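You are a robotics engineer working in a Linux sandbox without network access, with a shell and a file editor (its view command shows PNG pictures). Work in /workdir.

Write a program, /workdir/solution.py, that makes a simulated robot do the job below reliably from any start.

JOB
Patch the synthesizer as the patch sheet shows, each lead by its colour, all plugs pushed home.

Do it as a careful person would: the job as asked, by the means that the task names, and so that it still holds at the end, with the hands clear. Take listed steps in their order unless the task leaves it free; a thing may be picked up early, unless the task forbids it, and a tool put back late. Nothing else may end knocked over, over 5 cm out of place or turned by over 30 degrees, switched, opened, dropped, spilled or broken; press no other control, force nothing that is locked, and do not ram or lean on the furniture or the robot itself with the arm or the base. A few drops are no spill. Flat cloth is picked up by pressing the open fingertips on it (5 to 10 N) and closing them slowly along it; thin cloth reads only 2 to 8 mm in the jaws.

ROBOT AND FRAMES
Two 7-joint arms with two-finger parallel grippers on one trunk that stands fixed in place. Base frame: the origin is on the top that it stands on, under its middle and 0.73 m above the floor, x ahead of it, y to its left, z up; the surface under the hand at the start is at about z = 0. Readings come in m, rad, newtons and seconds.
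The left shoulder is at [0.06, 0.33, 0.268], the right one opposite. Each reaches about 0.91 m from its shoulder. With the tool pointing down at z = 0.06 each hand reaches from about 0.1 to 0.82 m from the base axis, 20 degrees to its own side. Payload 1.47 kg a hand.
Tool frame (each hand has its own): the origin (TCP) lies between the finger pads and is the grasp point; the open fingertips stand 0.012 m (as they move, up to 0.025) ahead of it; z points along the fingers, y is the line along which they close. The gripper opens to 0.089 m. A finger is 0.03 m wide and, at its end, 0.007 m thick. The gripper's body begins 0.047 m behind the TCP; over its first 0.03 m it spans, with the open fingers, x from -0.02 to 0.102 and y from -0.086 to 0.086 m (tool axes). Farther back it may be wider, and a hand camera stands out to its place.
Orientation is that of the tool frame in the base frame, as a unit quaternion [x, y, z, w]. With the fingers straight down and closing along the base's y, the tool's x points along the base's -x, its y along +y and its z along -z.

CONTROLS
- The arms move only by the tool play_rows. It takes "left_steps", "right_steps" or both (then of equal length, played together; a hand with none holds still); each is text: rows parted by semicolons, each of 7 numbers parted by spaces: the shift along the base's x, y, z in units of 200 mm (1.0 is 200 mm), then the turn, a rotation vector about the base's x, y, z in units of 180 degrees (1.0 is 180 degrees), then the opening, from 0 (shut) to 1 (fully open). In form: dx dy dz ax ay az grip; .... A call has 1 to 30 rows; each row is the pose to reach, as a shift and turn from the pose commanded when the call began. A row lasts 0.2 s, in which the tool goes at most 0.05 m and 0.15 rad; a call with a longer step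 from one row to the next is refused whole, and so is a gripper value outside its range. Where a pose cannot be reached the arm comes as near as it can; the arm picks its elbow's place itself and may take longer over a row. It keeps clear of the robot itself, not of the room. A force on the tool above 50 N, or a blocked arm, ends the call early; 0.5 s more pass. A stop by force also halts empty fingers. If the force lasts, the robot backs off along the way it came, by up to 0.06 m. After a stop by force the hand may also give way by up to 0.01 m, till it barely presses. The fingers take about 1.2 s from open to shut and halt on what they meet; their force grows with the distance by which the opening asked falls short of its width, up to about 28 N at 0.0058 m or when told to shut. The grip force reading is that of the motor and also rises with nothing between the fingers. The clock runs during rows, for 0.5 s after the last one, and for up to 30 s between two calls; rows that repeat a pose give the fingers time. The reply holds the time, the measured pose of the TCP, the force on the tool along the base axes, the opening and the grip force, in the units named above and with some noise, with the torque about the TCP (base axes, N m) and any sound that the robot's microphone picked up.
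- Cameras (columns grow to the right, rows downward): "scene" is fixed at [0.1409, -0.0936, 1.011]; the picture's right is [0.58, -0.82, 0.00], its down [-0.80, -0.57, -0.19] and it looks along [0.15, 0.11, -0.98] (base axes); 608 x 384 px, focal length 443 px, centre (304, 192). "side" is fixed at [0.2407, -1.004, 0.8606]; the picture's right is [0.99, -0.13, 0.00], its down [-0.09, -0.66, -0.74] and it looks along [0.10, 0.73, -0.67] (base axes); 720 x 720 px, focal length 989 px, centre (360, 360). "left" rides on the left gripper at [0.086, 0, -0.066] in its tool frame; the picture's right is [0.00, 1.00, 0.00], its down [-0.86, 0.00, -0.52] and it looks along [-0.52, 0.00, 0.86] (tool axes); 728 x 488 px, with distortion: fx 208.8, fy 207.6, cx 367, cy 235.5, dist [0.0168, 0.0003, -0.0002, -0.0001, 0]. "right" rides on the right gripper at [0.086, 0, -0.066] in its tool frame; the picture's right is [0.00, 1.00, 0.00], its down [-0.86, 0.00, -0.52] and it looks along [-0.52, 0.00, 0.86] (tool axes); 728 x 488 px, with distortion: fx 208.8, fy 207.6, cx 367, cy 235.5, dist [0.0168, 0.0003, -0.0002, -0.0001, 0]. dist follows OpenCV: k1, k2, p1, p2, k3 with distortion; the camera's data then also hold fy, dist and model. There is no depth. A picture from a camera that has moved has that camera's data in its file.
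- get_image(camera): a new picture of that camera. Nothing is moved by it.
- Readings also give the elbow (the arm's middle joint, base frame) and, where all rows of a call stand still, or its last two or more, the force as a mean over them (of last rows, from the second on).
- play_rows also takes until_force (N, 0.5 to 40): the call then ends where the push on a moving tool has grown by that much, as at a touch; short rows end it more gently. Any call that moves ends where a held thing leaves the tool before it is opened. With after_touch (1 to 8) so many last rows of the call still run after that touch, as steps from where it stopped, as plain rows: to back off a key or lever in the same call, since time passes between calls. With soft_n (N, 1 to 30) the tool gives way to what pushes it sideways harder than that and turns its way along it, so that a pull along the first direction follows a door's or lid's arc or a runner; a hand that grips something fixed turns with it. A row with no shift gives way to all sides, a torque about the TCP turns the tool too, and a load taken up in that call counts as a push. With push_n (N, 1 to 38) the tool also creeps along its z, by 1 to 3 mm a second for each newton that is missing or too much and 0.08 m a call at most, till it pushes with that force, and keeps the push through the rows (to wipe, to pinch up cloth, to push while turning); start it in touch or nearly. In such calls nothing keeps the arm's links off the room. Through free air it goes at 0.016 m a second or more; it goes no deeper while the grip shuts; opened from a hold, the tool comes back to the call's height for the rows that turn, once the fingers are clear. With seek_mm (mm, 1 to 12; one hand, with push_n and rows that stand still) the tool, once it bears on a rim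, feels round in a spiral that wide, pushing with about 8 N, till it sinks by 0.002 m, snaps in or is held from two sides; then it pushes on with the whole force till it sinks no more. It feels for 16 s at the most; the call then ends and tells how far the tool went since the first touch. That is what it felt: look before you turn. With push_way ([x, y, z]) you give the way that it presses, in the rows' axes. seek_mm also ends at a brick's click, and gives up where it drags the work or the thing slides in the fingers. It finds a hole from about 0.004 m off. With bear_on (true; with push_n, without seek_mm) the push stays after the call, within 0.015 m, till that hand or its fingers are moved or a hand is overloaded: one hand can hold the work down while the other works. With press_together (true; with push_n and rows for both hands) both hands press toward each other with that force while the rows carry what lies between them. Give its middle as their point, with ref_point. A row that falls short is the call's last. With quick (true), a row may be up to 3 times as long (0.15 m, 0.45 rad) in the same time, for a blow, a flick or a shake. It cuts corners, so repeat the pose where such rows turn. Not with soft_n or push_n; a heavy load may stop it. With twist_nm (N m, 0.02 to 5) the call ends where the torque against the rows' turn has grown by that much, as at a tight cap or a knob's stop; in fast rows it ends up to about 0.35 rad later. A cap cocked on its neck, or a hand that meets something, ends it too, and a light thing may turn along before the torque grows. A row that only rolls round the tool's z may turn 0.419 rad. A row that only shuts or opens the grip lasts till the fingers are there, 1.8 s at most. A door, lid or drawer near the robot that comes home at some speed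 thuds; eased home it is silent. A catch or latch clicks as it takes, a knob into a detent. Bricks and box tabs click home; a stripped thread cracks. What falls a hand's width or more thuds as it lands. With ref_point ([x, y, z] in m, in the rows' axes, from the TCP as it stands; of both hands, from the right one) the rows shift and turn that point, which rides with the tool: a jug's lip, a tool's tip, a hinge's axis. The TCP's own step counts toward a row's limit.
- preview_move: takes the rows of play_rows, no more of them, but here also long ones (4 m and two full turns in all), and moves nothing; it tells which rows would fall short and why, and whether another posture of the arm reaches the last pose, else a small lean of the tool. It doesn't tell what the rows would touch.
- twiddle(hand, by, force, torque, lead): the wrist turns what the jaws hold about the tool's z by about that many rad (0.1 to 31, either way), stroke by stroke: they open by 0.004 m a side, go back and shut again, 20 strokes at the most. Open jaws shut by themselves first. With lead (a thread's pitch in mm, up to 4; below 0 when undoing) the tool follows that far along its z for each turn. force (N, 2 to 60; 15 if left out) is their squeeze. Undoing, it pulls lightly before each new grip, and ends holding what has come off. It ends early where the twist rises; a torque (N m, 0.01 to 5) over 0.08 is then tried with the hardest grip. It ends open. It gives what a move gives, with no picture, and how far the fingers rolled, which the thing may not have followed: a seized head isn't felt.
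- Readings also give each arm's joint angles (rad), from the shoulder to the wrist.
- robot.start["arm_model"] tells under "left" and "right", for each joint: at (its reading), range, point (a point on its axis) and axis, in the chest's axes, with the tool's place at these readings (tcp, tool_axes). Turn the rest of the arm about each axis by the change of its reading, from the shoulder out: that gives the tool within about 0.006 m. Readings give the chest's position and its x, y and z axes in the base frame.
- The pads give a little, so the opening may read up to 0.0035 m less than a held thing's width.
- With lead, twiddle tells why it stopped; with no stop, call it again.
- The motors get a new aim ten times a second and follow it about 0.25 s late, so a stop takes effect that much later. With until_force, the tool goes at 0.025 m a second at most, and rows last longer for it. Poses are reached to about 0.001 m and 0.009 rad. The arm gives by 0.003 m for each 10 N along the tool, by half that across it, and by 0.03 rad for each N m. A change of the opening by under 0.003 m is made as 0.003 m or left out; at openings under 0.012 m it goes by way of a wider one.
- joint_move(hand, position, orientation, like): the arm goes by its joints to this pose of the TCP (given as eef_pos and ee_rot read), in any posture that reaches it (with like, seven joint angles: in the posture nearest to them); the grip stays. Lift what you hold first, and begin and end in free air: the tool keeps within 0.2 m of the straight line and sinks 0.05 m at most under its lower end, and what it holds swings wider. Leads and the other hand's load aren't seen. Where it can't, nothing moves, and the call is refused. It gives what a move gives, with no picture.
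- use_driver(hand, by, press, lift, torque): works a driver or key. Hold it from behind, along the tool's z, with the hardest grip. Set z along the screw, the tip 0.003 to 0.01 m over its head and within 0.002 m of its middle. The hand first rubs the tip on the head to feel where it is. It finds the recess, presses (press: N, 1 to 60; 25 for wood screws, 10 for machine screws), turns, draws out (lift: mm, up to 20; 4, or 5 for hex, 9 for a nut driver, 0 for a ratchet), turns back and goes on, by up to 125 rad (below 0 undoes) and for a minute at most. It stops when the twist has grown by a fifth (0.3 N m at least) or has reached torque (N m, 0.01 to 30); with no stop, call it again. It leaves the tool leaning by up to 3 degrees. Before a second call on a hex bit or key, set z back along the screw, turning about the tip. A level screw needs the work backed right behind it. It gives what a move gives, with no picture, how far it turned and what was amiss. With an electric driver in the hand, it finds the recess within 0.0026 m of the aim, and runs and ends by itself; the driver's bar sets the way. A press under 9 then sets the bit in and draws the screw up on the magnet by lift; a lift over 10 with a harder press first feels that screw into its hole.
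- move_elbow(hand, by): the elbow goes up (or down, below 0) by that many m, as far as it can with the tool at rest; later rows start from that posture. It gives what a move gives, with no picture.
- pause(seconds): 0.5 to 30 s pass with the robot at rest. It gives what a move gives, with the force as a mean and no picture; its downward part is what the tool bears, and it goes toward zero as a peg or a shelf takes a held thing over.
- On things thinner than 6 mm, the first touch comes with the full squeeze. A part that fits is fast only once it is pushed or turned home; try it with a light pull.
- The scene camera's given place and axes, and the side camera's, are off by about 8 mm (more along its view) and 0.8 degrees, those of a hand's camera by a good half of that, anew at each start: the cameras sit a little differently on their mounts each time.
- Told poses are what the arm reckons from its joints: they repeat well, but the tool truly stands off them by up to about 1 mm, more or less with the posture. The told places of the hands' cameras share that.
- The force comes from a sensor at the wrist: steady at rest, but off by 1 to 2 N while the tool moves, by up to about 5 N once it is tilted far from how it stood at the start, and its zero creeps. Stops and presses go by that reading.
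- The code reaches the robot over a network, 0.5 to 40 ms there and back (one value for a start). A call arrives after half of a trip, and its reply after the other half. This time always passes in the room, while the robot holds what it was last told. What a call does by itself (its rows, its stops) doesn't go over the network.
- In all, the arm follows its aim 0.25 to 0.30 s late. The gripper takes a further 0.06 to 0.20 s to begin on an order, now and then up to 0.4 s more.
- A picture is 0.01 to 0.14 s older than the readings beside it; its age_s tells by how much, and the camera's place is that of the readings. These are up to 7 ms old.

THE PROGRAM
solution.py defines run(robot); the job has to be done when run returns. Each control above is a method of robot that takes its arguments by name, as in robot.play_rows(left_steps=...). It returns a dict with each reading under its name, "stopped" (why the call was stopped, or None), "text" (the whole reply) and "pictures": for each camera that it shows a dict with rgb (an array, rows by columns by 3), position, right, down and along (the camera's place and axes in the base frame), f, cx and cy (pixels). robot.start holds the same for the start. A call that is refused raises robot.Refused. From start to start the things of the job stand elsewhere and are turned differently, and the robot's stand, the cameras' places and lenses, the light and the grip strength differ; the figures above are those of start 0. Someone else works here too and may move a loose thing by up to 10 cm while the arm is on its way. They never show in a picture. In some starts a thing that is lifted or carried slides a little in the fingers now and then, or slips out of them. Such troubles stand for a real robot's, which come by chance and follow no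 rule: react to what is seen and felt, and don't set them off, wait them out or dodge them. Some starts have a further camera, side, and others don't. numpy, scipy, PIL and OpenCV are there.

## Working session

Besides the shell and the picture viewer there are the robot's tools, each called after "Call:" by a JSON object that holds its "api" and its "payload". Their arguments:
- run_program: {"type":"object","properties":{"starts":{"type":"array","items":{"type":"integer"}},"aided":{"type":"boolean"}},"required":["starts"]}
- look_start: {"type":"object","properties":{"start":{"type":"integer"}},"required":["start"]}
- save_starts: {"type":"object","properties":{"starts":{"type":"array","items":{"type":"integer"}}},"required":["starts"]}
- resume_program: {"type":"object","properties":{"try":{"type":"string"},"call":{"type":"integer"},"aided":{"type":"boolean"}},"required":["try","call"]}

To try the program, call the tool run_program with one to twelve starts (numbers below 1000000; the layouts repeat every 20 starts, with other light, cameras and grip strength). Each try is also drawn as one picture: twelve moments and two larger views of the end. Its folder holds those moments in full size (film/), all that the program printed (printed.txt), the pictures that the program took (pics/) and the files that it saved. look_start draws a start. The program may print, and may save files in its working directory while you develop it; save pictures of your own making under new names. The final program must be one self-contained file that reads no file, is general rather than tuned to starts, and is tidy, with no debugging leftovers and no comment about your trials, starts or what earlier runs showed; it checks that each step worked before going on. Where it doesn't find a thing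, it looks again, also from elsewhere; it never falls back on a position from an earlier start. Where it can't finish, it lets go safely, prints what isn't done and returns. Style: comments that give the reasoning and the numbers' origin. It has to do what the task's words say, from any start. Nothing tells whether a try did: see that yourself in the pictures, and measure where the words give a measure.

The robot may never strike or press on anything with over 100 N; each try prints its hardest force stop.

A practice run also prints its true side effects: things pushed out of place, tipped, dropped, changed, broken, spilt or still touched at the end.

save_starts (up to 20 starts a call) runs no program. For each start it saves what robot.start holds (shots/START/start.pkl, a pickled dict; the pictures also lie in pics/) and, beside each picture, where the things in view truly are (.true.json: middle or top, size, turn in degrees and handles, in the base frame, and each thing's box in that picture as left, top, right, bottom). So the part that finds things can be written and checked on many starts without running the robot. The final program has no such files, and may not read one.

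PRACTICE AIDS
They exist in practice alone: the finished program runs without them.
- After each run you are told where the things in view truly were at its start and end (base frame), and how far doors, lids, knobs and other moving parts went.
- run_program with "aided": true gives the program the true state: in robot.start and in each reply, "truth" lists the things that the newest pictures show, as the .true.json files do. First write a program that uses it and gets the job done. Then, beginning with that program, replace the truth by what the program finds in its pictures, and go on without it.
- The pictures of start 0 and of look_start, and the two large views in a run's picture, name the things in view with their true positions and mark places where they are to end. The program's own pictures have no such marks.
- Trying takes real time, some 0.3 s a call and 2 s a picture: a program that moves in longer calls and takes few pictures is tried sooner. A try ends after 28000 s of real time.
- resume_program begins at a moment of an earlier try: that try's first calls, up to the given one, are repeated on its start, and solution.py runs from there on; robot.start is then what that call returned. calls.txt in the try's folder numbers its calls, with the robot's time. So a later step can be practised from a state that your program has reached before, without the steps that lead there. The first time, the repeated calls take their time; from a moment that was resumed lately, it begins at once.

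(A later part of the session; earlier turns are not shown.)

```bash
cd /workdir && sed -n 1,420p src/d_job.py
```

```text
# -------------------------------------------------------------------------------- planning

# How to take a plug: the tool's pose and opening, the arm's posture, the plug in the tool, and
# how far the pads reach down past its axis.
Grip = namedtuple("Grip", "hand plug tool opening joints held depth cost")

# Where the tail of a held plug's mate is, and how far from it the held one's may go.
Leash = namedtuple("Leash", "at length")

# Kinds of grip: the lean over the cord, the station along the plug, and the hand's turn.
# Leaning far, the fingers' corner takes the rear of the barrel and the plug can go straight in.
LEANING = [(lean, -0.010, 0) for lean in (40, 45, 50, 55, 60)]
STEEP = list(itertools.product((-25, -12, 0, 12, 25), [-0.004], (0, 180)))
BY_PIN = list(itertools.product((-25, -12, 0, 12, 25), [0.036], (0, 180)))

HOVER = 0.015  # the plug's tip over the panel when a carry ends


def in_tool(tool, plug):
    """A plug as the closing fingers set it: in the plane midway between them."""
    return Plug(to_frame(tool, plug.centre) * (1, 0, 1), unit(plug.axis @ tool.axes * (1, 0, 1)))


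def in_world(tool, held):
    return Plug(to_world(tool, held.centre), tool.axes @ held.axis)


def compose(frame, pose):
    return Pose(to_world(frame, pose.at), frame.axes @ pose.axes)


def backed(tool, by):
    return Pose(tool.at - by * tool.axes[:, 2], tool.axes)


def frame_of(plug):
    """A frame on a plug with x along it and y level."""
    level = np.cross(Z, plug.axis)
    y = unit(level) if np.linalg.norm(level) > 0.05 else Y
    x = unit(plug.axis - y * (plug.axis @ y))
    return Pose(plug.centre, np.column_stack([x, y, np.cross(x, y)]))


def find_grips(hand, plug, kinds):
    """The grips of these kinds that have room and that the arm can take, best first."""
    scene, frame = hand.scene, frame_of(plug)
    lying = plug.centre[2] - scene.ground(plug.centre[None])[0] < 0.011
    rolls = (0, -4, 4) if lying else (0, -10, 10, -25, 25, -45, 45)
    if abs(plug.axis[2]) > 0.7:
        rolls = range(-180, 180, 20)
    tools, costs, grips = [], [], []
    for (lean, station, flip), roll, skew in itertools.product(kinds, rolls, (0, -8, 8)):
        # A skewed hand swivels the plug into line as it closes.
        axes = frame.axes @ turn(Z, skew) @ turn(X, roll) @ turn(Y, 180 - lean) @ turn(Z, 180)
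        # The plug's axis crosses the pads at this point, 12 mm above their lowest corner.
        x, slope = -0.0105 * np.clip(lean / 35, -1, 1), np.radians(abs(lean))
        cross = np.array([x, 0, 0.025 - (0.012 - (0.0155 - abs(x)) * np.sin(slope)) / np.cos(slope)])
        tools.append(Pose(plug.centre + station * plug.axis - axes @ cross, axes @ turn(Z, flip)))
        costs.append(0.04 * abs(skew) + 0.01 * abs(roll)
                     + 0.02 * abs(lean - (54 if kinds is LEANING else 0)))
    tools = stack(tools)
    for opening in (0.030, 0.023):
        tips = carry_points(tools, gripper_points(opening)[:16])
        lift = np.maximum((scene.ground(tips) + 0.001 - tips[..., 2]).max(axis=1), 0)
        depths = 0.012 - lift * frame.axes[2, 2]
        poses = Pose(tools.at + lift[:, None] * Z, tools.axes)
        fit = np.flatnonzero((depths > (0.0015 if kinds is BY_PIN else 0.0042)) & (lift < 0.012))
        room = scene.hand_room(Pose(poses.at[fit], poses.axes[fit]), opening, plug)
        fit, room = fit[room > 0.003], room[room > 0.003]
        if not len(fit):
            continue
        joints, awkward = hand.best_postures(Pose(poses.at[fit], poses.axes[fit]), Hand.PARKED[None])
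        blind = behind_case(scene.synth, plug.centre + 0.008 * Z,
                            poses.at[fit] + poses.axes[fit] @ CAMERA.at)
        totals = (np.array(costs)[fit] + awkward + blind + 3 * shortfall(room, 0.009)
                  + 4 * shortfall(depths[fit], 0.007) + 0.5 * (opening < 0.03))
        for i, posture, total in zip(fit, joints, totals):
            if np.isfinite(total):
                tool = Pose(poses.at[i], poses.axes[i])
                failed = sum(np.linalg.norm(tool.at - other.at) < 0.008 and np.linalg.norm(
                    turn_between(tool.axes, other.axes)) < 0.2 for other in scene.failed_grips)
                grips.append(Grip(hand, plug, tool, opening, posture, in_tool(tool, plug),
                                  depths[i], total + 3 * failed))
    return sorted(grips, key=lambda grip: grip.cost)


def plan_descent(hand, tool, joints):
    """The postures that come straight down from over the cords to 3 cm above a pose, or None."""
    near = raised(tool, 0.03)
    first = blend(tool, near)
    path, cost = hand.route(first + blend(near, raised(near, hand.headroom(near))), joints)
    return path[len(first) - 1:][::-1] if np.isfinite(cost) else None


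def upright(held, place, yaw):
    """The tool pose that stands a held plug upright with its tip at a place."""
    tilt = np.degrees(np.arctan2(held.axis[0], held.axis[2]))
    axes = turn(Z, yaw) @ DOWN @ turn(Y, -tilt)
    return Pose(place - axes @ (held.centre + TIP * held.axis), axes)


def pushing_pose(place, yaw):
    """The tool pose with the fingertips on the shoulder of a plug that is home at a place."""
    return Pose(place + (COLLAR - SHOULDER + 0.025) * Z, turn(Z, yaw) @ DOWN)


def through(marks):
    return [pose for a, b in zip(marks, marks[1:]) for pose in blend(a, b)]


def low_way(scene, start, goal, held, but=None):
    """Poses that take a held plug from one tool pose to another, and the cost of their detour.

    The way is kept as low as there is room for, if need be by a bow toward the robot, as a high
    way would hoist the lead's other plug.
    """
    lifts, ways = np.arange(0, 0.24, 0.015), []
    straight = blend(start, goal, held.centre)
    heights = np.array([to_world(pose, held.centre)[2] for pose in straight])
    stems = np.concatenate([scene.plug_obstacles(but), scene.cord_stems()])
    for bow in (0, 0.03, 0.06):
        poses = [Pose(pose.at - bow * np.sin(np.pi * (i + 1) / len(straight)) * X, pose.axes)
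                 for i, pose in enumerate(straight)]
        tools = stack([raised(pose, lift) for pose in poses for lift in lifts])
        plug = carry_points(tools, plug_points(held))
        apart = np.linalg.norm(plug[:, ::3, None] - stems, axis=-1).min(axis=(1, 2), initial=np.inf)
        bent = gripper_distances(tools, 0.015, scene.cord_stems()).min(axis=1, initial=np.inf)
        room = np.min([scene.hand_room(tools, 0.015, but), scene.room(plug).min(axis=1) - 0.005,
                       apart - 0.01, bent + 0.005], axis=0).reshape(len(poses), -1)
        # Near its end the way needs no more room than the end itself has.
        needed = np.minimum(0.018, room[-1, 0] - 0.002 + 0.004 * np.arange(len(poses))[::-1])
        tight = room < needed[:, None]
        least = np.where(tight.any(axis=1), len(lifts) - tight[:, ::-1].argmax(axis=1), 0) * 0.015
        wanted = heights + np.maximum(least, np.append(least[1:], 0))
        # Go up once and down once.
        wanted = np.minimum(np.maximum.accumulate(wanted), np.maximum.accumulate(wanted[::-1])[::-1])
        marks = [start, raised(start, max(wanted[0] - heights[0], 0.025)),
                 *(raised(pose, max(lift, 0.025 - 0.008 * i))
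                   if i < 4 else raised(pose, lift)
                   for i, (pose, lift) in enumerate(zip(poses, wanted - heights))), goal]
        ways.append((through(marks), 20 * (wanted.max() - heights[-1]) + 8 * bow))
    return min(ways, key=lambda way: way[1])


def high_way(scene, start, goal, held, leash):
    """The like, but straight up, over the loops as far as the lead's length allows, and down."""
    tail, marks = held.centre + TAIL * held.axis, []
    outline = np.concatenate([gripper_points(0.015), plug_points(held)])
    for pose in (start, *blend(start, goal, tail)):
        away, lowest = to_world(pose, tail) - leash.at, to_world(pose, outline)[:, 2].min()
        spare = np.sqrt(max(leash.length ** 2 - away[0] ** 2 - away[1] ** 2, 0)) - away[2]
        marks.append(raised(pose, np.clip(spare, OVER_CORDS - lowest, scene.ceiling - lowest)))
    return through([start, *marks, goal]), 0


def plan_carry(hand, start, joints, held, jack, leash=None, but=None):
    """The best way from a tool pose to the hover over a jack: its cost, its poses and the hand's
    yaw at its end. It is the high way if a leash is given, and else the low one."""
    scene, place, yaws = hand.scene, hand.scene.jack(jack), np.arange(-180, 180, 10)
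    tools = stack([upright(held, place + (COLLAR - TIP) * Z, yaw) for yaw in yaws])
    room = scene.hand_room(tools, 0.027, but)
    bent = shortfall(gripper_distances(tools, 0.027, scene.cord_stems()), 0.02).sum(axis=1)
    over_panel = scene.ground(carry_points(tools, CAMERA.at[None]))[:, 0] > BOARD_Z
    postures, costs = hand.best_postures(tools, Hand.PARKED[None])
    costs += (3 * shortfall(room, 0.01) + 0.1 * bent + 0.5 * over_panel
              + 0.3 * np.nan_to_num(np.abs(postures[:, 6] - joints[6])))
    costs[room < 0.003] = np.inf
    plans = [(np.inf, None, None)]
    for i in np.argsort(costs)[:14]:
        if costs[i] < plans[-1][0] and len(plans) < 3:
            goal = upright(held, place + HOVER * Z, yaws[i])
            poses, cost = (high_way(scene, start, goal, held, leash) if leash else
                           low_way(scene, start, goal, held, but))
            cost += costs[i] + hand.route(poses, joints)[1]
            if cost < plans[-1][0]:
                plans.append((cost, poses, yaws[i]))
    return plans[-1]


def along_plug(held):
    """In the holder's frame, its pose with the fingers along the barrel, 13 mm short of the collar."""
    axes = np.column_stack([np.cross(Y, held.axis), Y, held.axis])
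    return Pose(held.centre + (0.0055 - 0.025) * held.axis, axes)


def vice_poses(held):
    """In the holder's frame, the other hand's poses on the pin, 8 mm clear of the collar.

    It closes at right angles to the holder, so its pads set the plug in just that plane in which
    it can slide between the holder's.
    """
    return [Pose(held.centre + 0.042 * held.axis - 0.014 * z,
                 np.column_stack([held.axis, np.cross(z, held.axis), z])) for z in (Y, -Y)]


def plan_meetings(holder, leash):
    """The holder's pose, the other hand's posture 8 cm short of a vice pose, and which that is.

    The plug and the other hand form a V over the cords. The best meeting comes first.
    """
    scene, held, along = holder.scene, holder.held, along_plug(holder.held)
    tools, vices, choices, costs = [], [], [], []
    for choice, vice in enumerate(vice_poses(held)):
        down, across = unit(held.axis + vice.axes[:, 2]), unit(held.axis - vice.axes[:, 2])
        own = np.column_stack([across, np.cross(down, across), down])
        points = np.concatenate([holder.outline, to_world(vice, gripper_points(0.04))]) - held.centre
        for bearing, tilt, lean in itertools.product(range(50, 131, 20), (-15, 0, 15), range(-40, 41, 20)):
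            axes = turn(Z, holder.side * bearing) @ turn(Y, tilt) @ turn(X, lean) @ DOWN @ own.T
            if axes[2, 2] > -0.25:
                continue
            for x, y in itertools.product((0.29, 0.36), (-0.08, 0, 0.08)):
                place = np.array([x, scene.synth.at[1] + y, 0])
                tail = place + TAIL * axes @ held.axis - leash.at
                spare = np.sqrt(max(leash.length ** 2 - tail[0] ** 2 - tail[1] ** 2, 0)) - tail[2]
                drop = -(points @ axes[2]).min()
                place[2] = np.clip(spare, OVER_CORDS + drop, scene.ceiling + drop)
                tools.append(Pose(place - axes @ held.centre, axes))
                vices.append(backed(compose(tools[-1], vice), 0.08))
                choices.append(choice)
                costs.append(4 * np.linalg.norm(place - leash.at) + 40 * (scene.ceiling + drop - place[2]))
    before, awkward = holder.best_postures(stack(tools))
    costs = costs + awkward + 0.3 * np.nan_to_num(np.abs(before - holder.joints).max(axis=1))
    fit = np.argsort(costs)[:min(200, np.isfinite(costs).sum())]
    if not len(fit):
        return []
    after, later = holder.best_postures(stack([compose(tools[i], along) for i in fit]))
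    helping, also = holder.other.best_postures(stack([vices[i] for i in fit]), before[fit])
    totals = costs[fit] + later + also + np.nan_to_num(np.abs(after - before[fit]).max(axis=1)) ** 2 / 4
    return [(tools[fit[k]], helping[k], choices[fit[k]])
            for k in np.argsort(totals)[:30] if np.isfinite(totals[k])]


# --------------------------------------------------------------------------------- the job

class Job:
    def __init__(self, robot):
        self.robot, self.reading, self.scene = robot, robot.start, Scene()
        self.left, self.right = self.hands = Hand(self, "left"), Hand(self, "right")
        self.left.other, self.right.other = self.right, self.left
        self.patch = {}
        self.leash = LEASH   # shortened whenever the lead in hand tugs
        self.proud = []        # the jacks whose plugs were seen not to be home
        self.doubtful = False  # whether a plug that was put in may have come out again
        self.last_seen = {}  # colour: where to look first for its loose plugs

    def call(self, control, **arguments):
        try:
            self.reading = getattr(self.robot, control)(**arguments)
        except self.robot.Refused as refusal:
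            raise Trouble(f"the robot refused a move: {refusal}") from None
        self.doubtful |= heard(self.reading, "pop")

    def hand_for(self, point):
        return self.left if point[1] > 0 else self.right

    def free_jacks(self):
        return [jack for jack in JACKS if jack not in self.scene.seated]

    def pose_hand(self, hand, at, axes):
        joints, cost = hand.best_postures(stack([Pose(np.asarray(at), axes)]))
        if not np.isfinite(cost[0]):
            raise Trouble(f"the {hand.name} hand cannot get there")
        hand.travel(joints[0])

    # ---- finding things

    def find_synth(self):
        """Find the panel, in the pictures at the start or else from other places."""
        views = [hand.view_of(self.reading["pictures"][hand.name]) for hand in self.hands]
        for hand in self.hands:
            hand.grip(0.03)
        spots = iter(itertools.product((0.36, 0.28, 0.46), (0.12, -0.12, 0.25, -0.25)))
        while True:
            score, synth = max((find_panel(view, list(JACKS)) for view in views), key=lambda e: e[0])
            if score > 0.66:
                break
            spot = next(spots, None)
            if spot is None:
                raise Trouble("the synthesizer is nowhere to be seen")
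            hand = self.hand_for(spot)
            self.pose_hand(hand, (*spot, 0.27), turn(Z, 20 * hand.side) @ DOWN)
            views = [hand.look()]
        self.scene.synth = synth
        # The bench runs on for 0.1 m or more past the board's end.
        self.scene.reach[1] = max(self.scene.reach[1], synth.at[1] + BOARD[1][1] + 0.085)

    def calibrate(self):
        """Fit both cameras' mounts, from views of the panel with the hand turned and tilted."""
        sightings = []
        middle = to_world(self.scene.synth, (-0.035, 0, PANEL_Z))
        for hand in self.hands:
            hand.other.park()
            for yaw, pitch, roll in ((0, 0, 0), (60, -10, 0), (20, -30, 0), (-20, 10, -20)):
                axes = turn(Z, hand.side * yaw) @ turn(Y, pitch) @ turn(X, hand.side * roll) @ DOWN
                eye = middle - 0.23 * axes @ CAMERA.axes @ unit(np.array([0, -0.35, 1]))
                try:
                    self.pose_hand(hand, eye - axes @ CAMERA.at, axes)
                except Trouble:
                    continue
                view = hand.look()
                self.follow_synth(view, 0.012)
                sightings.append((view, find_rings(view, self.scene.synth, JACKS, 0.014)))
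        self.scene.synth, miss = fit_panel(sightings, self.scene.synth,
                                           [hand.camera for hand in self.hands])
        for hand in self.hands:
            views = [view for view, rings in sightings if view.camera is hand.camera and len(rings) > 7]
            if len(views) < 2 or miss > 0.5:
                raise Trouble("the cameras could not be calibrated")
            balance_white(views[0], self.scene.synth)

    def follow_synth(self, view, reach=0.006):
        """Check the synthesizer's place in a view, and follow it if it has been moved.

        Gives True if it is found, False if it is missed, and None if the view cannot tell.
        """
        scene, synth, free = self.scene, self.scene.synth, self.free_jacks()
        slants = {jack: angle_between(view.at - scene.jack(jack), Z) for jack in free}
        jacks = [jack for jack in free if view.shows(scene.jack(jack)) and slants[jack] < 60]
        rings = find_rings(view, synth, jacks, reach)
        if len(rings) > max(len(jacks) / 3, 1):
            # From a low angle, a small error in height would pass for a shift.
            rings = {jack: pixel for jack, pixel in rings.items() if slants[jack] < 50}
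        elif len(jacks) < 3:
            return None
        else:
            # The jacks repeat every 5 cm, so only a view of nearly all tells a new place.
            synth = find_panel(view, free)[1]
            seen, rings = len(rings), find_rings(view, synth, free, 0.008)
            if len(rings) < max(len(free) - 2, seen + 2, 3):
                return None if seen else False
        if len(rings) > 2:
            synth, spots = fit_panel([(view, rings)], synth)[0], [JACKS[jack] for jack in rings]
            # The arm's told pose is itself off by a millimetre.
            if np.linalg.norm(to_world(synth, spots) - to_world(scene.synth, spots), axis=1).mean() > 0.002:
                scene.synth = synth
        return True

    def refind_synth(self):
        """Look down on the panel from several places, until its jacks are made out."""
        for bearing, height in ((180, 80), (-120, 65), (120, 65), (180, 55), (-60, 70), (60, 70)):
            way = turn(Z, bearing) @ turn(Y, -height) @ X
            hand = self.left if 0 < bearing < 180 else self.right
            hand.other.park()
            view = hand.look_at(self.scene.synth.at + PANEL_Z * Z, 0.36,
                                lambda ways: angle_between(ways, way) / 10)
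            if self.follow_synth(view):
                return
        raise Trouble("the synthesizer's jacks cannot be made out")

    def find_patch(self):
        """Read the sheet, from in front of it and, if that fails, from other places."""
        for x, y, z, pitch in ((0.13, 0, 0.38, -28), (0.08, 0.1, 0.38, -33), (0.08, -0.1, 0.38, -33),
                               (0.15, 0, 0.42, -20), (0.02, 0, 0.36, -38)):
            at = to_world(self.scene.synth, (x, y, z))
            hand = self.left if y > 0 else self.right
            try:
                hand.other.park()
                self.pose_hand(hand, at, self.scene.synth.axes @ turn(Y, pitch) @ DOWN)
                self.scene.sheet, self.patch = read_sheet(hand.look(), self.scene.synth)
                return
            except Trouble as trouble:
                print(f"Reading the sheet: {trouble}.")
        raise Trouble("the patch sheet could not be read")

    def may_be_loose(self, points):
        """Where a loose plug can be: not in the case, the sheet or a jack."""
        scene = self.scene
        # The sheet's coloured marks would pass for plugs, were places close before it allowed.
        free = (scene.room(points) > 0.003) & (points[:, 2] < 0.15)
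        free &= (scene.room(points + 0.02 * X) > 0) | (points[:, 0] < scene.synth.at[0] + 0.1) | (points[:, 2] < 0.025)
        for jack in scene.seated:
            free &= segment_distance(points, scene.jack(jack), scene.jack(jack) + 0.04 * Z) > 0.013
        return free

    def look_round(self, hand, target, count=2):
        """Views of a place from well apart, from the open side of it."""
        outward = unit((target - self.scene.synth.at) * (1, 1, 0) + 4 * 0.1 * Z)
        views = []
        for _ in range(count):
            def dislike(ways):
                return angle_between(ways, outward) / 40 + sum(
                    4 * shortfall(angle_between(ways, view.at - target), 40) for view in views)
            views.append(hand.look_at(target, 0.27, dislike))
        return views

    def survey(self):
        """Note where each lead's plugs lie."""
        for hand in self.hands:
            views = self.look_round(hand, to_world(self.scene.synth, (-0.09, hand.side * 0.26, 0.016)))
            for colour in self.patch:
                plugs = find_plugs(views, colour, self.scene.synth, self.may_be_loose)
                if len(plugs) > len(self.scene.loose.get(colour, ())):
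                    self.scene.loose[colour] = plugs[:2]
                    self.last_seen[colour] = plugs[0].centre
            hand.park()

    def find_loose(self, colour):
        """Look for a lead's loose plugs where they last were, then all round the synthesizer."""
        scene = self.scene
        spots = [to_world(scene.synth, spot) for spot in
                 ((-0.05, 0.25, 0.016), (-0.05, -0.25, 0.016), (-0.16, 0, 0.016), (0, 0, 0.075),
                  (0.14, 0.15, 0.016), (0.14, -0.15, 0.016))]
        if colour in self.last_seen:
            first = self.last_seen[colour]
            spots = [first] + sorted(spots, key=lambda spot: np.linalg.norm(spot - first))
        for spot in spots:
            hand = self.hand_for(spot)
            try:
                hand.other.park()
                views = self.look_round(hand, spot, 3)
            except Trouble as trouble:
                print(f"Looking for the {colour} lead: {trouble}.")
                continue
            for other in self.patch:
                missing = 2 - list(scene.seated.values()).count(other)
                near = [plug for plug in scene.loose.get(other, ())
                        if np.linalg.norm(plug.centre - spot) < 0.2]
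                if missing and (near or other == colour):
                    plugs = find_plugs(views, other, scene.synth, self.may_be_loose)[:missing]
                    scene.loose[other] = [self.settled(plug) for plug in plugs]
```

```bash
cd /workdir && sed -n 420,820p src/d_job.py
```

```text
                    scene.loose[other] = [self.settled(plug) for plug in plugs]
                    if plugs:
                        self.last_seen[other] = plugs[0].centre
            if scene.loose.get(colour):
                return scene.loose[colour]
        raise Trouble(f"no loose {colour} plug is to be seen")

    def settled(self, plug):
        """A plug that is seen lying flat, within the error of seeing, is taken to do so."""
        height = self.scene.ground(plug.centre[None])[0] + BARREL_RADIUS
        if abs(plug.centre[2] - height) < 0.002 and abs(plug.axis[2]) < 0.07:
            return Plug(np.append(plug.centre[:2], height), unit(plug.axis * (1, 1, 0)))
        return plug

    # ---- handling a plug

    def choose_grip(self, plugs, kinds):
        grips = [grip for plug in plugs for grip in find_grips(self.hand_for(plug.centre), plug, kinds)]
        return next((grip for grip in sorted(grips, key=lambda grip: grip.cost)[:12]
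                     if plan_descent(grip.hand, grip.tool, grip.joints) is not None), None)

    def choose_direct(self, plugs, jacks):
        """The best grip and jack for taking one of a lead's plugs straight there, or None."""
        scene, options = self.scene, []
        for plug in plugs:
            kinds = {}
            for grip in find_grips(self.hand_for(plug.centre), plug, LEANING):
                # Of the many like grips, try a few that differ in the wrist's turn or in their lean.
                kind = (grip.joints[6] > 0, round(grip.held.axis[0], 1))
                if kind not in kinds and len(kinds) < 3 and plan_descent(grip.hand, grip.tool, grip.joints) is not None:
                    kinds[kind] = grip
            for grip, jack in itertools.product(kinds.values(), jacks):
                # The lead's other plug should be left in the open, not dragged toward the case.
                drag = max(np.linalg.norm(other.centre - scene.jack(jack))
                           if other is not plug else 0 for other in plugs)
                options.append((grip.cost + 30 * max(drag - 0.3, 0)
                                + 60 * np.linalg.norm(plug.centre - scene.synth.at), grip, jack))
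        least, best = np.inf, None
        for cost, grip, jack in sorted(options, key=lambda option: option[0]):
            if cost + 2 < least:  # hardly any carry costs less than 2
                cost += plan_carry(grip.hand, grip.tool, grip.joints, grip.held, jack, None, grip.plug)[0]
                if cost < least:
                    least, best = cost, (grip, jack)
        return best

    def take(self, grip, colour):
        """Come down over a plug, make sure of it from close by, and close on it."""
        hand, scene, path = grip.hand, self.scene, plan_descent(grip.hand, grip.tool, grip.joints)
        if abs(hand.width - grip.opening) > 0.003:
            hand.grip(grip.opening)
        hand.travel(path[0])
        hand.follow(path[1:])
        plug, tool = grip.plug, grip.tool
        seen, matches = fit_plug([hand.look()], colour, scene.synth, plug)
        if matches[0, 0] > 0.35 and (not is_plug(matches, 1) or angle_between(seen.axis, plug.axis) > 15
                                     or np.linalg.norm(seen.centre - plug.centre) > 0.007):
            raise Trouble(f"the {colour} plug is not where it was")
        scene.failed_grips.append(grip.tool)
        hand.slide(raised(tool, 0.014))
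        # Feel for the ground, which the fingertips are to clear by a millimetre.
        if hand.slide(raised(tool, -0.0035), step=0.002, touch=3):
            hand.slide(raised(hand.pose, 0.0008))
        if hand.pose.at[2] - tool.at[2] > max(grip.depth - 0.002, 0.0015):
            raise Trouble("something lies under the fingers")
        on_pin = (to_world(tool, 0.02 * Z) - plug.centre) @ plug.axis > COLLAR + 0.005
        hand.close_on(plug, PIN_RADIUS if on_pin else BARREL_RADIUS)
        scene.failed_grips.pop()
        scene.loose[colour] = [other for other in scene.loose[colour] if other is not grip.plug]

    def draw_out(self, hand, colour):
        """Lay the held plug down 5 cm away, where it has the most room."""
        scene, plug = self.scene, in_world(hand.pose, hand.held)
        shifts = np.array([0.05 * turn(Z, bearing) @ X for bearing in range(0, 360, 15)])
        points = plug_points(plug, TAIL, COLLAR) + shifts[:, None] + 0.04 * Z
        apart = np.linalg.norm(points[:, :, None] - scene.plug_obstacles(), axis=-1)
        room = box_distance(to_frame(scene.synth, points), CASE).min(axis=1)
        shift = shifts[np.minimum(room, apart.min(axis=(1, 2), initial=1)).argmax()]
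        goal = Pose(hand.pose.at + shift, hand.pose.axes)
        self.last_seen[colour] = plug.centre + shift
        hand.slide(raised(hand.pose, 0.01))
        hand.glide(raised(goal, 0.01))
        hand.slide(raised(goal, -0.01), step=0.002, touch=3)
        hand.grip(0.023)
        hand.rise()

    def leash_of(self, colour):
        """The leash on a held plug, from its mate in a jack or lying loose."""
        scene = self.scene
        ends = [scene.jack(jack) + (COLLAR - TAIL) * Z for jack, own in scene.seated.items() if own == colour]
        ends += [plug.centre for plug in scene.loose[colour]]
        return Leash(ends[0] if ends else self.last_seen[colour], self.leash)

    def carry(self, hand, poses):
        """Take the held plug through the poses, and tell whether it got there without a tug."""
        if not hand.creep(poses):
            return True
        print("A cord has tugged at the hand.")
        self.leash -= 0.035
        if self.leash < LEASH - 0.15:
            raise Trouble("its cord is caught")
        return False

    def carry_to_any(self, hand, colour, goals):
        """Take the held plug the high way to the first goal that can be reached; gives its index."""
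        for i, goal in enumerate(goals):
            poses = high_way(self.scene, hand.pose, goal, hand.held, self.leash_of(colour))[0]
            if np.isfinite(hand.route(poses, hand.joints)[1]):
                return i if self.carry(hand, poses) else None
        raise Trouble(f"the {hand.name} arm finds no way for the plug")

    def regrip(self, hand, colour):
        """While the other hand holds the pin like a vice, swing the fingers in line with the plug."""
        vice = hand.other
        vice.grip(0.04)
        for skip in range(0, 24, 4):
            meetings = plan_meetings(hand, self.leash_of(colour))[skip:]
            i = self.carry_to_any(hand, colour, [meeting[0] for meeting in meetings])
            path = None if i is None else vice.way_to(meetings[i][1], 60)
            if path is not None:
                break
        else:
            raise Trouble("the hands find no place to meet")
        choice = meetings[i][2]
        vice.follow(path)
        self.probe(colour)
        on_pin = compose(hand.pose, vice_poses(hand.held)[choice])
        vice.glide(backed(on_pin, 0.03))
        if vice.slide(on_pin, step=0.005, touch=6):
            raise Trouble("something is in the other hand's way")
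        vice.grip(0)
        if not 0.004 < vice.width < 0.017:
            raise Trouble("the other hand did not get the pin")
        plug = in_world(vice.pose, in_tool(vice.pose, in_world(hand.pose, hand.held)))
        along, pivot = compose(hand.pose, along_plug(in_tool(hand.pose, plug))), hand.held.centre
        hand.grip(0.026)
        vice.held, vice.span = in_tool(vice.pose, plug), vice.width
        hand.glide(along, pivot)
        hand.slide(along)
        hand.close_on(plug, BARREL_RADIUS)
        vice.grip(0.03)
        vice.glide(backed(vice.pose, 0.07))
        vice.park()

    def bring(self, hand, colour, jack, low):
        """Carry the held plug to the hover over a jack; gives the hand's yaw there."""
        scene = self.scene
        for _ in range(6):
            leash, synth = None if low else self.leash_of(colour), scene.synth
            _, poses, yaw = plan_carry(hand, hand.pose, hand.joints, hand.held, jack, leash)
            if poses is None and not low:
                break
            if poses is not None and self.carry(hand, poses):
                if self.follow_synth(hand.look()) is False:
                    raise Trouble("the synthesizer is not where it was")
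                if np.linalg.norm(scene.jack(jack) - to_world(synth, JACKS[jack])) < 0.008:
                    return yaw
            low = False
        raise Trouble("the arm cannot carry the plug to its jack")

    def insert(self, hand, colour, jack, low):
        """Put the held plug into a jack. If the tip misses it, the plug is set anew in the grip."""
        scene = self.scene
        for seek in (6, 10, 12):
            yaw = self.bring(hand, colour, jack, low)
            hand.slide(upright(hand.held, scene.jack(jack) + 0.004 * Z, yaw), step=0.004, touch=4)
            self.probe(colour)
            snapped = hand.press(22, 5, seek_mm=seek)
            self.probe(colour, True)
            hand.check(touch=True)
            if snapped or in_world(hand.pose, hand.held).centre[2] - TIP < PANEL_Z - 0.012:
                break
            print(f"The {colour} plug did not find its jack.")
            hand.hop(raised(hand.pose, 0.015), hand.joints)
            if seek < 12:
                self.regrip(hand, colour)
            low = False
        else:
            raise Trouble("the plug does not find its jack")
        scene.seated[jack] = colour
        hand.grip(0.026)
        if not snapped:
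            self.push_home(hand, jack, yaw)
        self.leave(hand, colour)

    def probe(self, colour, look=False):
        pass

    def push_home(self, hand, jack, yaw):
        """Push a standing plug by its shoulder, with the fingers half closed on either side."""
        home = pushing_pose(self.scene.jack(jack), yaw)
        for force in (30, 38):
            hand.glide(raised(home, 0.022), 0.025 * Z)
            hand.slide(raised(home, 0.022))
            hand.grip(0.0105)
            snapped = hand.press(force, 20, soft_n=3)
            proud = hand.pose.at[2] - home.at[2]
            hand.grip(0.026)
            if snapped or abs(proud) < 0.003:
                return
        self.doubtful = True

    def leave(self, hand, colour):
        """Take the fingers off a seated plug and up, without pulling at a cord.

        A cord that runs round a finger catches on the pad's upper edge, so the hand first steps
        away from the side on which the cord passes.
        """
        hand.hop(raised(hand.pose, 0.008), hand.joints)
        hand.grip(0.036)
        view, start = hand.look(), hand.pose
        fingers = [(0.0155, side * (0.023 + 0.2 * max(-0.01 - z, 0)), z)
                   for side in (-1, 1) for z in np.arange(-0.06, 0.012, 0.001)]
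        in_front = view.lookup(view.mask(colour), to_world(start, fingers)).max() > 0.5
        away = unit(start.axes[:, 0] * (1, 1, 0)) * (-1 if in_front else 1)
        hand.slide(Pose(start.at + 0.035 * away + 0.012 * Z, start.axes), touch=3)
        hand.rise()

    def lay_down(self, hand, colour):
        """Put the held plug on the board beside the case, as near level as the grip allows."""
        scene, held = self.scene, hand.held
        tilt = np.degrees(np.arctan2(held.axis[0], held.axis[2]))
        lean = np.clip(np.copysign(90, tilt) - tilt, -50, 50)
        other_end = self.leash_of(colour).at
        tools, costs = [], []
        for x, y, yaw in itertools.product((-0.1, -0.04), (-0.28, -0.23, 0.23, 0.28), range(0, 360, 30)):
            spot, axes = to_world(scene.synth, (x, y, BOARD_Z)), turn(Z, yaw) @ DOWN @ turn(Y, lean)
            low = ((hand.outline - held.centre) @ axes[2]).min()
            tools.append(Pose(spot + (0.02 - low) * Z - axes @ held.centre, axes))
            away = spot - other_end
            costs.append(40 * max(np.linalg.norm(away) - 0.28, 0) + angle_between(axes @ held.axis, away) / 60)
        costs += hand.best_postures(stack(tools))[1]
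        costs += 10 * shortfall(scene.hand_room(stack(tools), 0.03), 0.025)
        goals = [tools[i] for i in np.argsort(costs)[:min(12, np.isfinite(costs).sum())]]
        while self.carry_to_any(hand, colour, goals) is None:
            goals = goals[1:]

    def let_go(self, hand, colour):
        """After trouble: set down what is in the fingers, and take the hand up."""
        if hand.held is not None and hand.width > 0.003:
            hand.span = hand.width
            try:
                self.leash = LEASH - 0.05
                self.lay_down(hand, colour)
            except Trouble as trouble:
                print(f"Laying the {colour} plug down: {trouble}.")
            hand.span = 0
            hand.slide(raised(hand.pose, -hand.pose.at[2]), touch=3)
        if hand.held is not None:
            self.last_seen[colour] = in_world(hand.pose, hand.held).centre * (1, 1, 0) + 0.016 * Z
        if hand.asked < 0.02:
            hand.grip(0.028)
        hand.rise()

    def plug_in(self, colour):
        """Put one of a lead's loose plugs into one of its empty jacks."""
        jacks = [jack for jack in self.patch[colour] if jack not in self.scene.seated]
        self.leash = LEASH
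        self.refind_synth()
        plugs = self.find_loose(colour)
        for plug, jack in itertools.product(plugs, jacks):
            if np.linalg.norm(plug.centre + (COLLAR + 0.005) * plug.axis - self.scene.jack(jack)) < 0.008 \
                    and angle_between(plug.axis, -Z) < 10:
                # It stands in its jack already; the inspection will tell whether it is home.
                self.scene.seated[jack], self.doubtful = colour, True
                self.scene.loose[colour] = [other for other in plugs if other is not plug]
                return
        direct = self.choose_direct(plugs, jacks) if len(jacks) == 2 else None
        grip = direct[0] if direct else self.choose_grip(plugs, LEANING + STEEP)
        crowded = grip is None
        grip = grip or self.choose_grip(plugs, BY_PIN)
        if grip is None:
            raise Trouble("its plug lies where no grip has room")
        grip.hand.other.park()
        self.take(grip, colour)
        if direct:
            self.insert(grip.hand, colour, direct[1], low=True)
        elif crowded:
            self.draw_out(grip.hand, colour)
        else:
            self.regrip(grip.hand, colour)
            jack = min(jacks, key=lambda jack: np.linalg.norm(self.scene.jack(jack) - grip.plug.centre))
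            self.insert(grip.hand, colour, jack, low=False)

    def inspect(self):
        """Look at the plugs that were put in. Those that are gone are struck off; those that
        stand proud are given as a list of their jacks."""
        scene, views = self.scene, []
        self.refind_synth()
        middle = to_world(scene.synth, (-0.035, 0, HOME_Z))
        for hand in self.hands:
            hand.other.park()
            for bearing in (160, 110):
                way = turn(Z, hand.side * bearing) @ turn(Y, -40) @ X
                views.append(hand.look_at(middle + 0.04 * hand.side * Y, 0.3,
                                          lambda ways: angle_between(ways, way) / 20))
        self.doubtful, self.proud = False, []
        for jack, colour in list(scene.seated.items()):
            home = Plug(scene.jack(jack) + COLLAR * Z, -Z)
            plug, matches = fit_plug(views, colour, scene.synth, home)
            off = plug.centre - home.centre
            plain = matches[matches[:, 0] > 0.35, 1]
            if len(plain) and (np.median(plain) < 0.5 or np.linalg.norm(off[:2]) > 0.004
                               or angle_between(plug.axis, -Z) > 12):
                print(f"The {colour} plug is no longer in its jack.")
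                del scene.seated[jack]
                self.last_seen[colour] = home.centre
            elif off[2] > 0.006:  # before it snaps home, a plug stands 10 mm higher
                self.proud.append(jack)

    def finish_push(self, jack):
        """Come down over a plug that stands proud, and push it home."""
        scene, colour = self.scene, self.scene.seated[jack]
        yaws = np.arange(-180, 180, 15)
        tools = stack([pushing_pose(scene.jack(jack), yaw) for yaw in yaws])
        hand = self.hand_for(scene.jack(jack))
        hand.other.park()
        joints, costs = hand.best_postures(tools)
        costs += 5 * shortfall(scene.hand_room(tools, 0.036), 0.01)
        for i in np.argsort(costs)[:min(6, np.isfinite(costs).sum())]:
            path = plan_descent(hand, Pose(tools.at[i], tools.axes[i]), joints[i])
            if path is not None:
                hand.grip(0.036)
                hand.travel(path[0])
                hand.follow(path[1:])
                self.push_home(hand, jack, yaws[i])
                self.leave(hand, colour)
                return
        raise Trouble("the hand has no room over its jack")

    def missing(self, colour):
        return [jack for jack in self.patch[colour] if jack not in self.scene.seated]

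    def attempt(self, colour, step, *arguments):
        """Do a step for a lead; after trouble, leave the hands empty and raised."""
        try:
            step(*arguments)
        except Trouble as trouble:
            print(f"The {colour} lead: {trouble}.")
            for hand in self.hands:
                self.let_go(hand, colour)

    def remoteness(self, colour):
        """How long a low way a lead's first plug needs; the back row counts as 0.1 m farther."""
        plug = self.last_seen.get(colour, self.scene.synth.at)
        return min(np.linalg.norm(self.scene.jack(jack) - plug) + 0.1 * (jack[0] == "OUT")
                   for jack in self.patch[colour])

    def patch_all(self):
        # The leads with the longest way go first, while no cords cross it.
        colours = sorted(self.patch, key=self.remoteness, reverse=True)
        for _ in range(4):
            for colour in colours:
                for _ in range(6):
                    if self.missing(colour):
                        self.attempt(colour, self.plug_in, colour)
                        if self.doubtful:
                            self.inspect()
            for jack in self.proud:
                self.attempt(self.scene.seated[jack], self.finish_push, jack)
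            self.inspect()
            if not self.left_undone():
                return

    def left_undone(self):
        if not self.patch:
            return ["no lead is patched"]
        name = "{} jack {}".format
        return ([f"no {colour} plug is in the {name(row, column + 1)}"
                 for colour in self.patch for row, column in self.missing(colour)]
                + [f"the plug in the {name(row, column + 1)} is not home" for row, column in self.proud])

    def do(self):
        self.find_synth()
        self.calibrate()
        self.find_patch()
        self.survey()
        self.patch_all()


def run(robot):
    job = Job(robot)
    try:
        job.do()
    except Trouble as trouble:
        print(f"Giving up: {trouble}.")
    for hand in job.hands:
        try:
            hand.park()
        except Trouble as trouble:
            print(f"Clearing away: {trouble}.")
    undone = job.left_undone()
    print("Not done: " + "; ".join(undone) + "." if undone else "All four leads are patched.")
```

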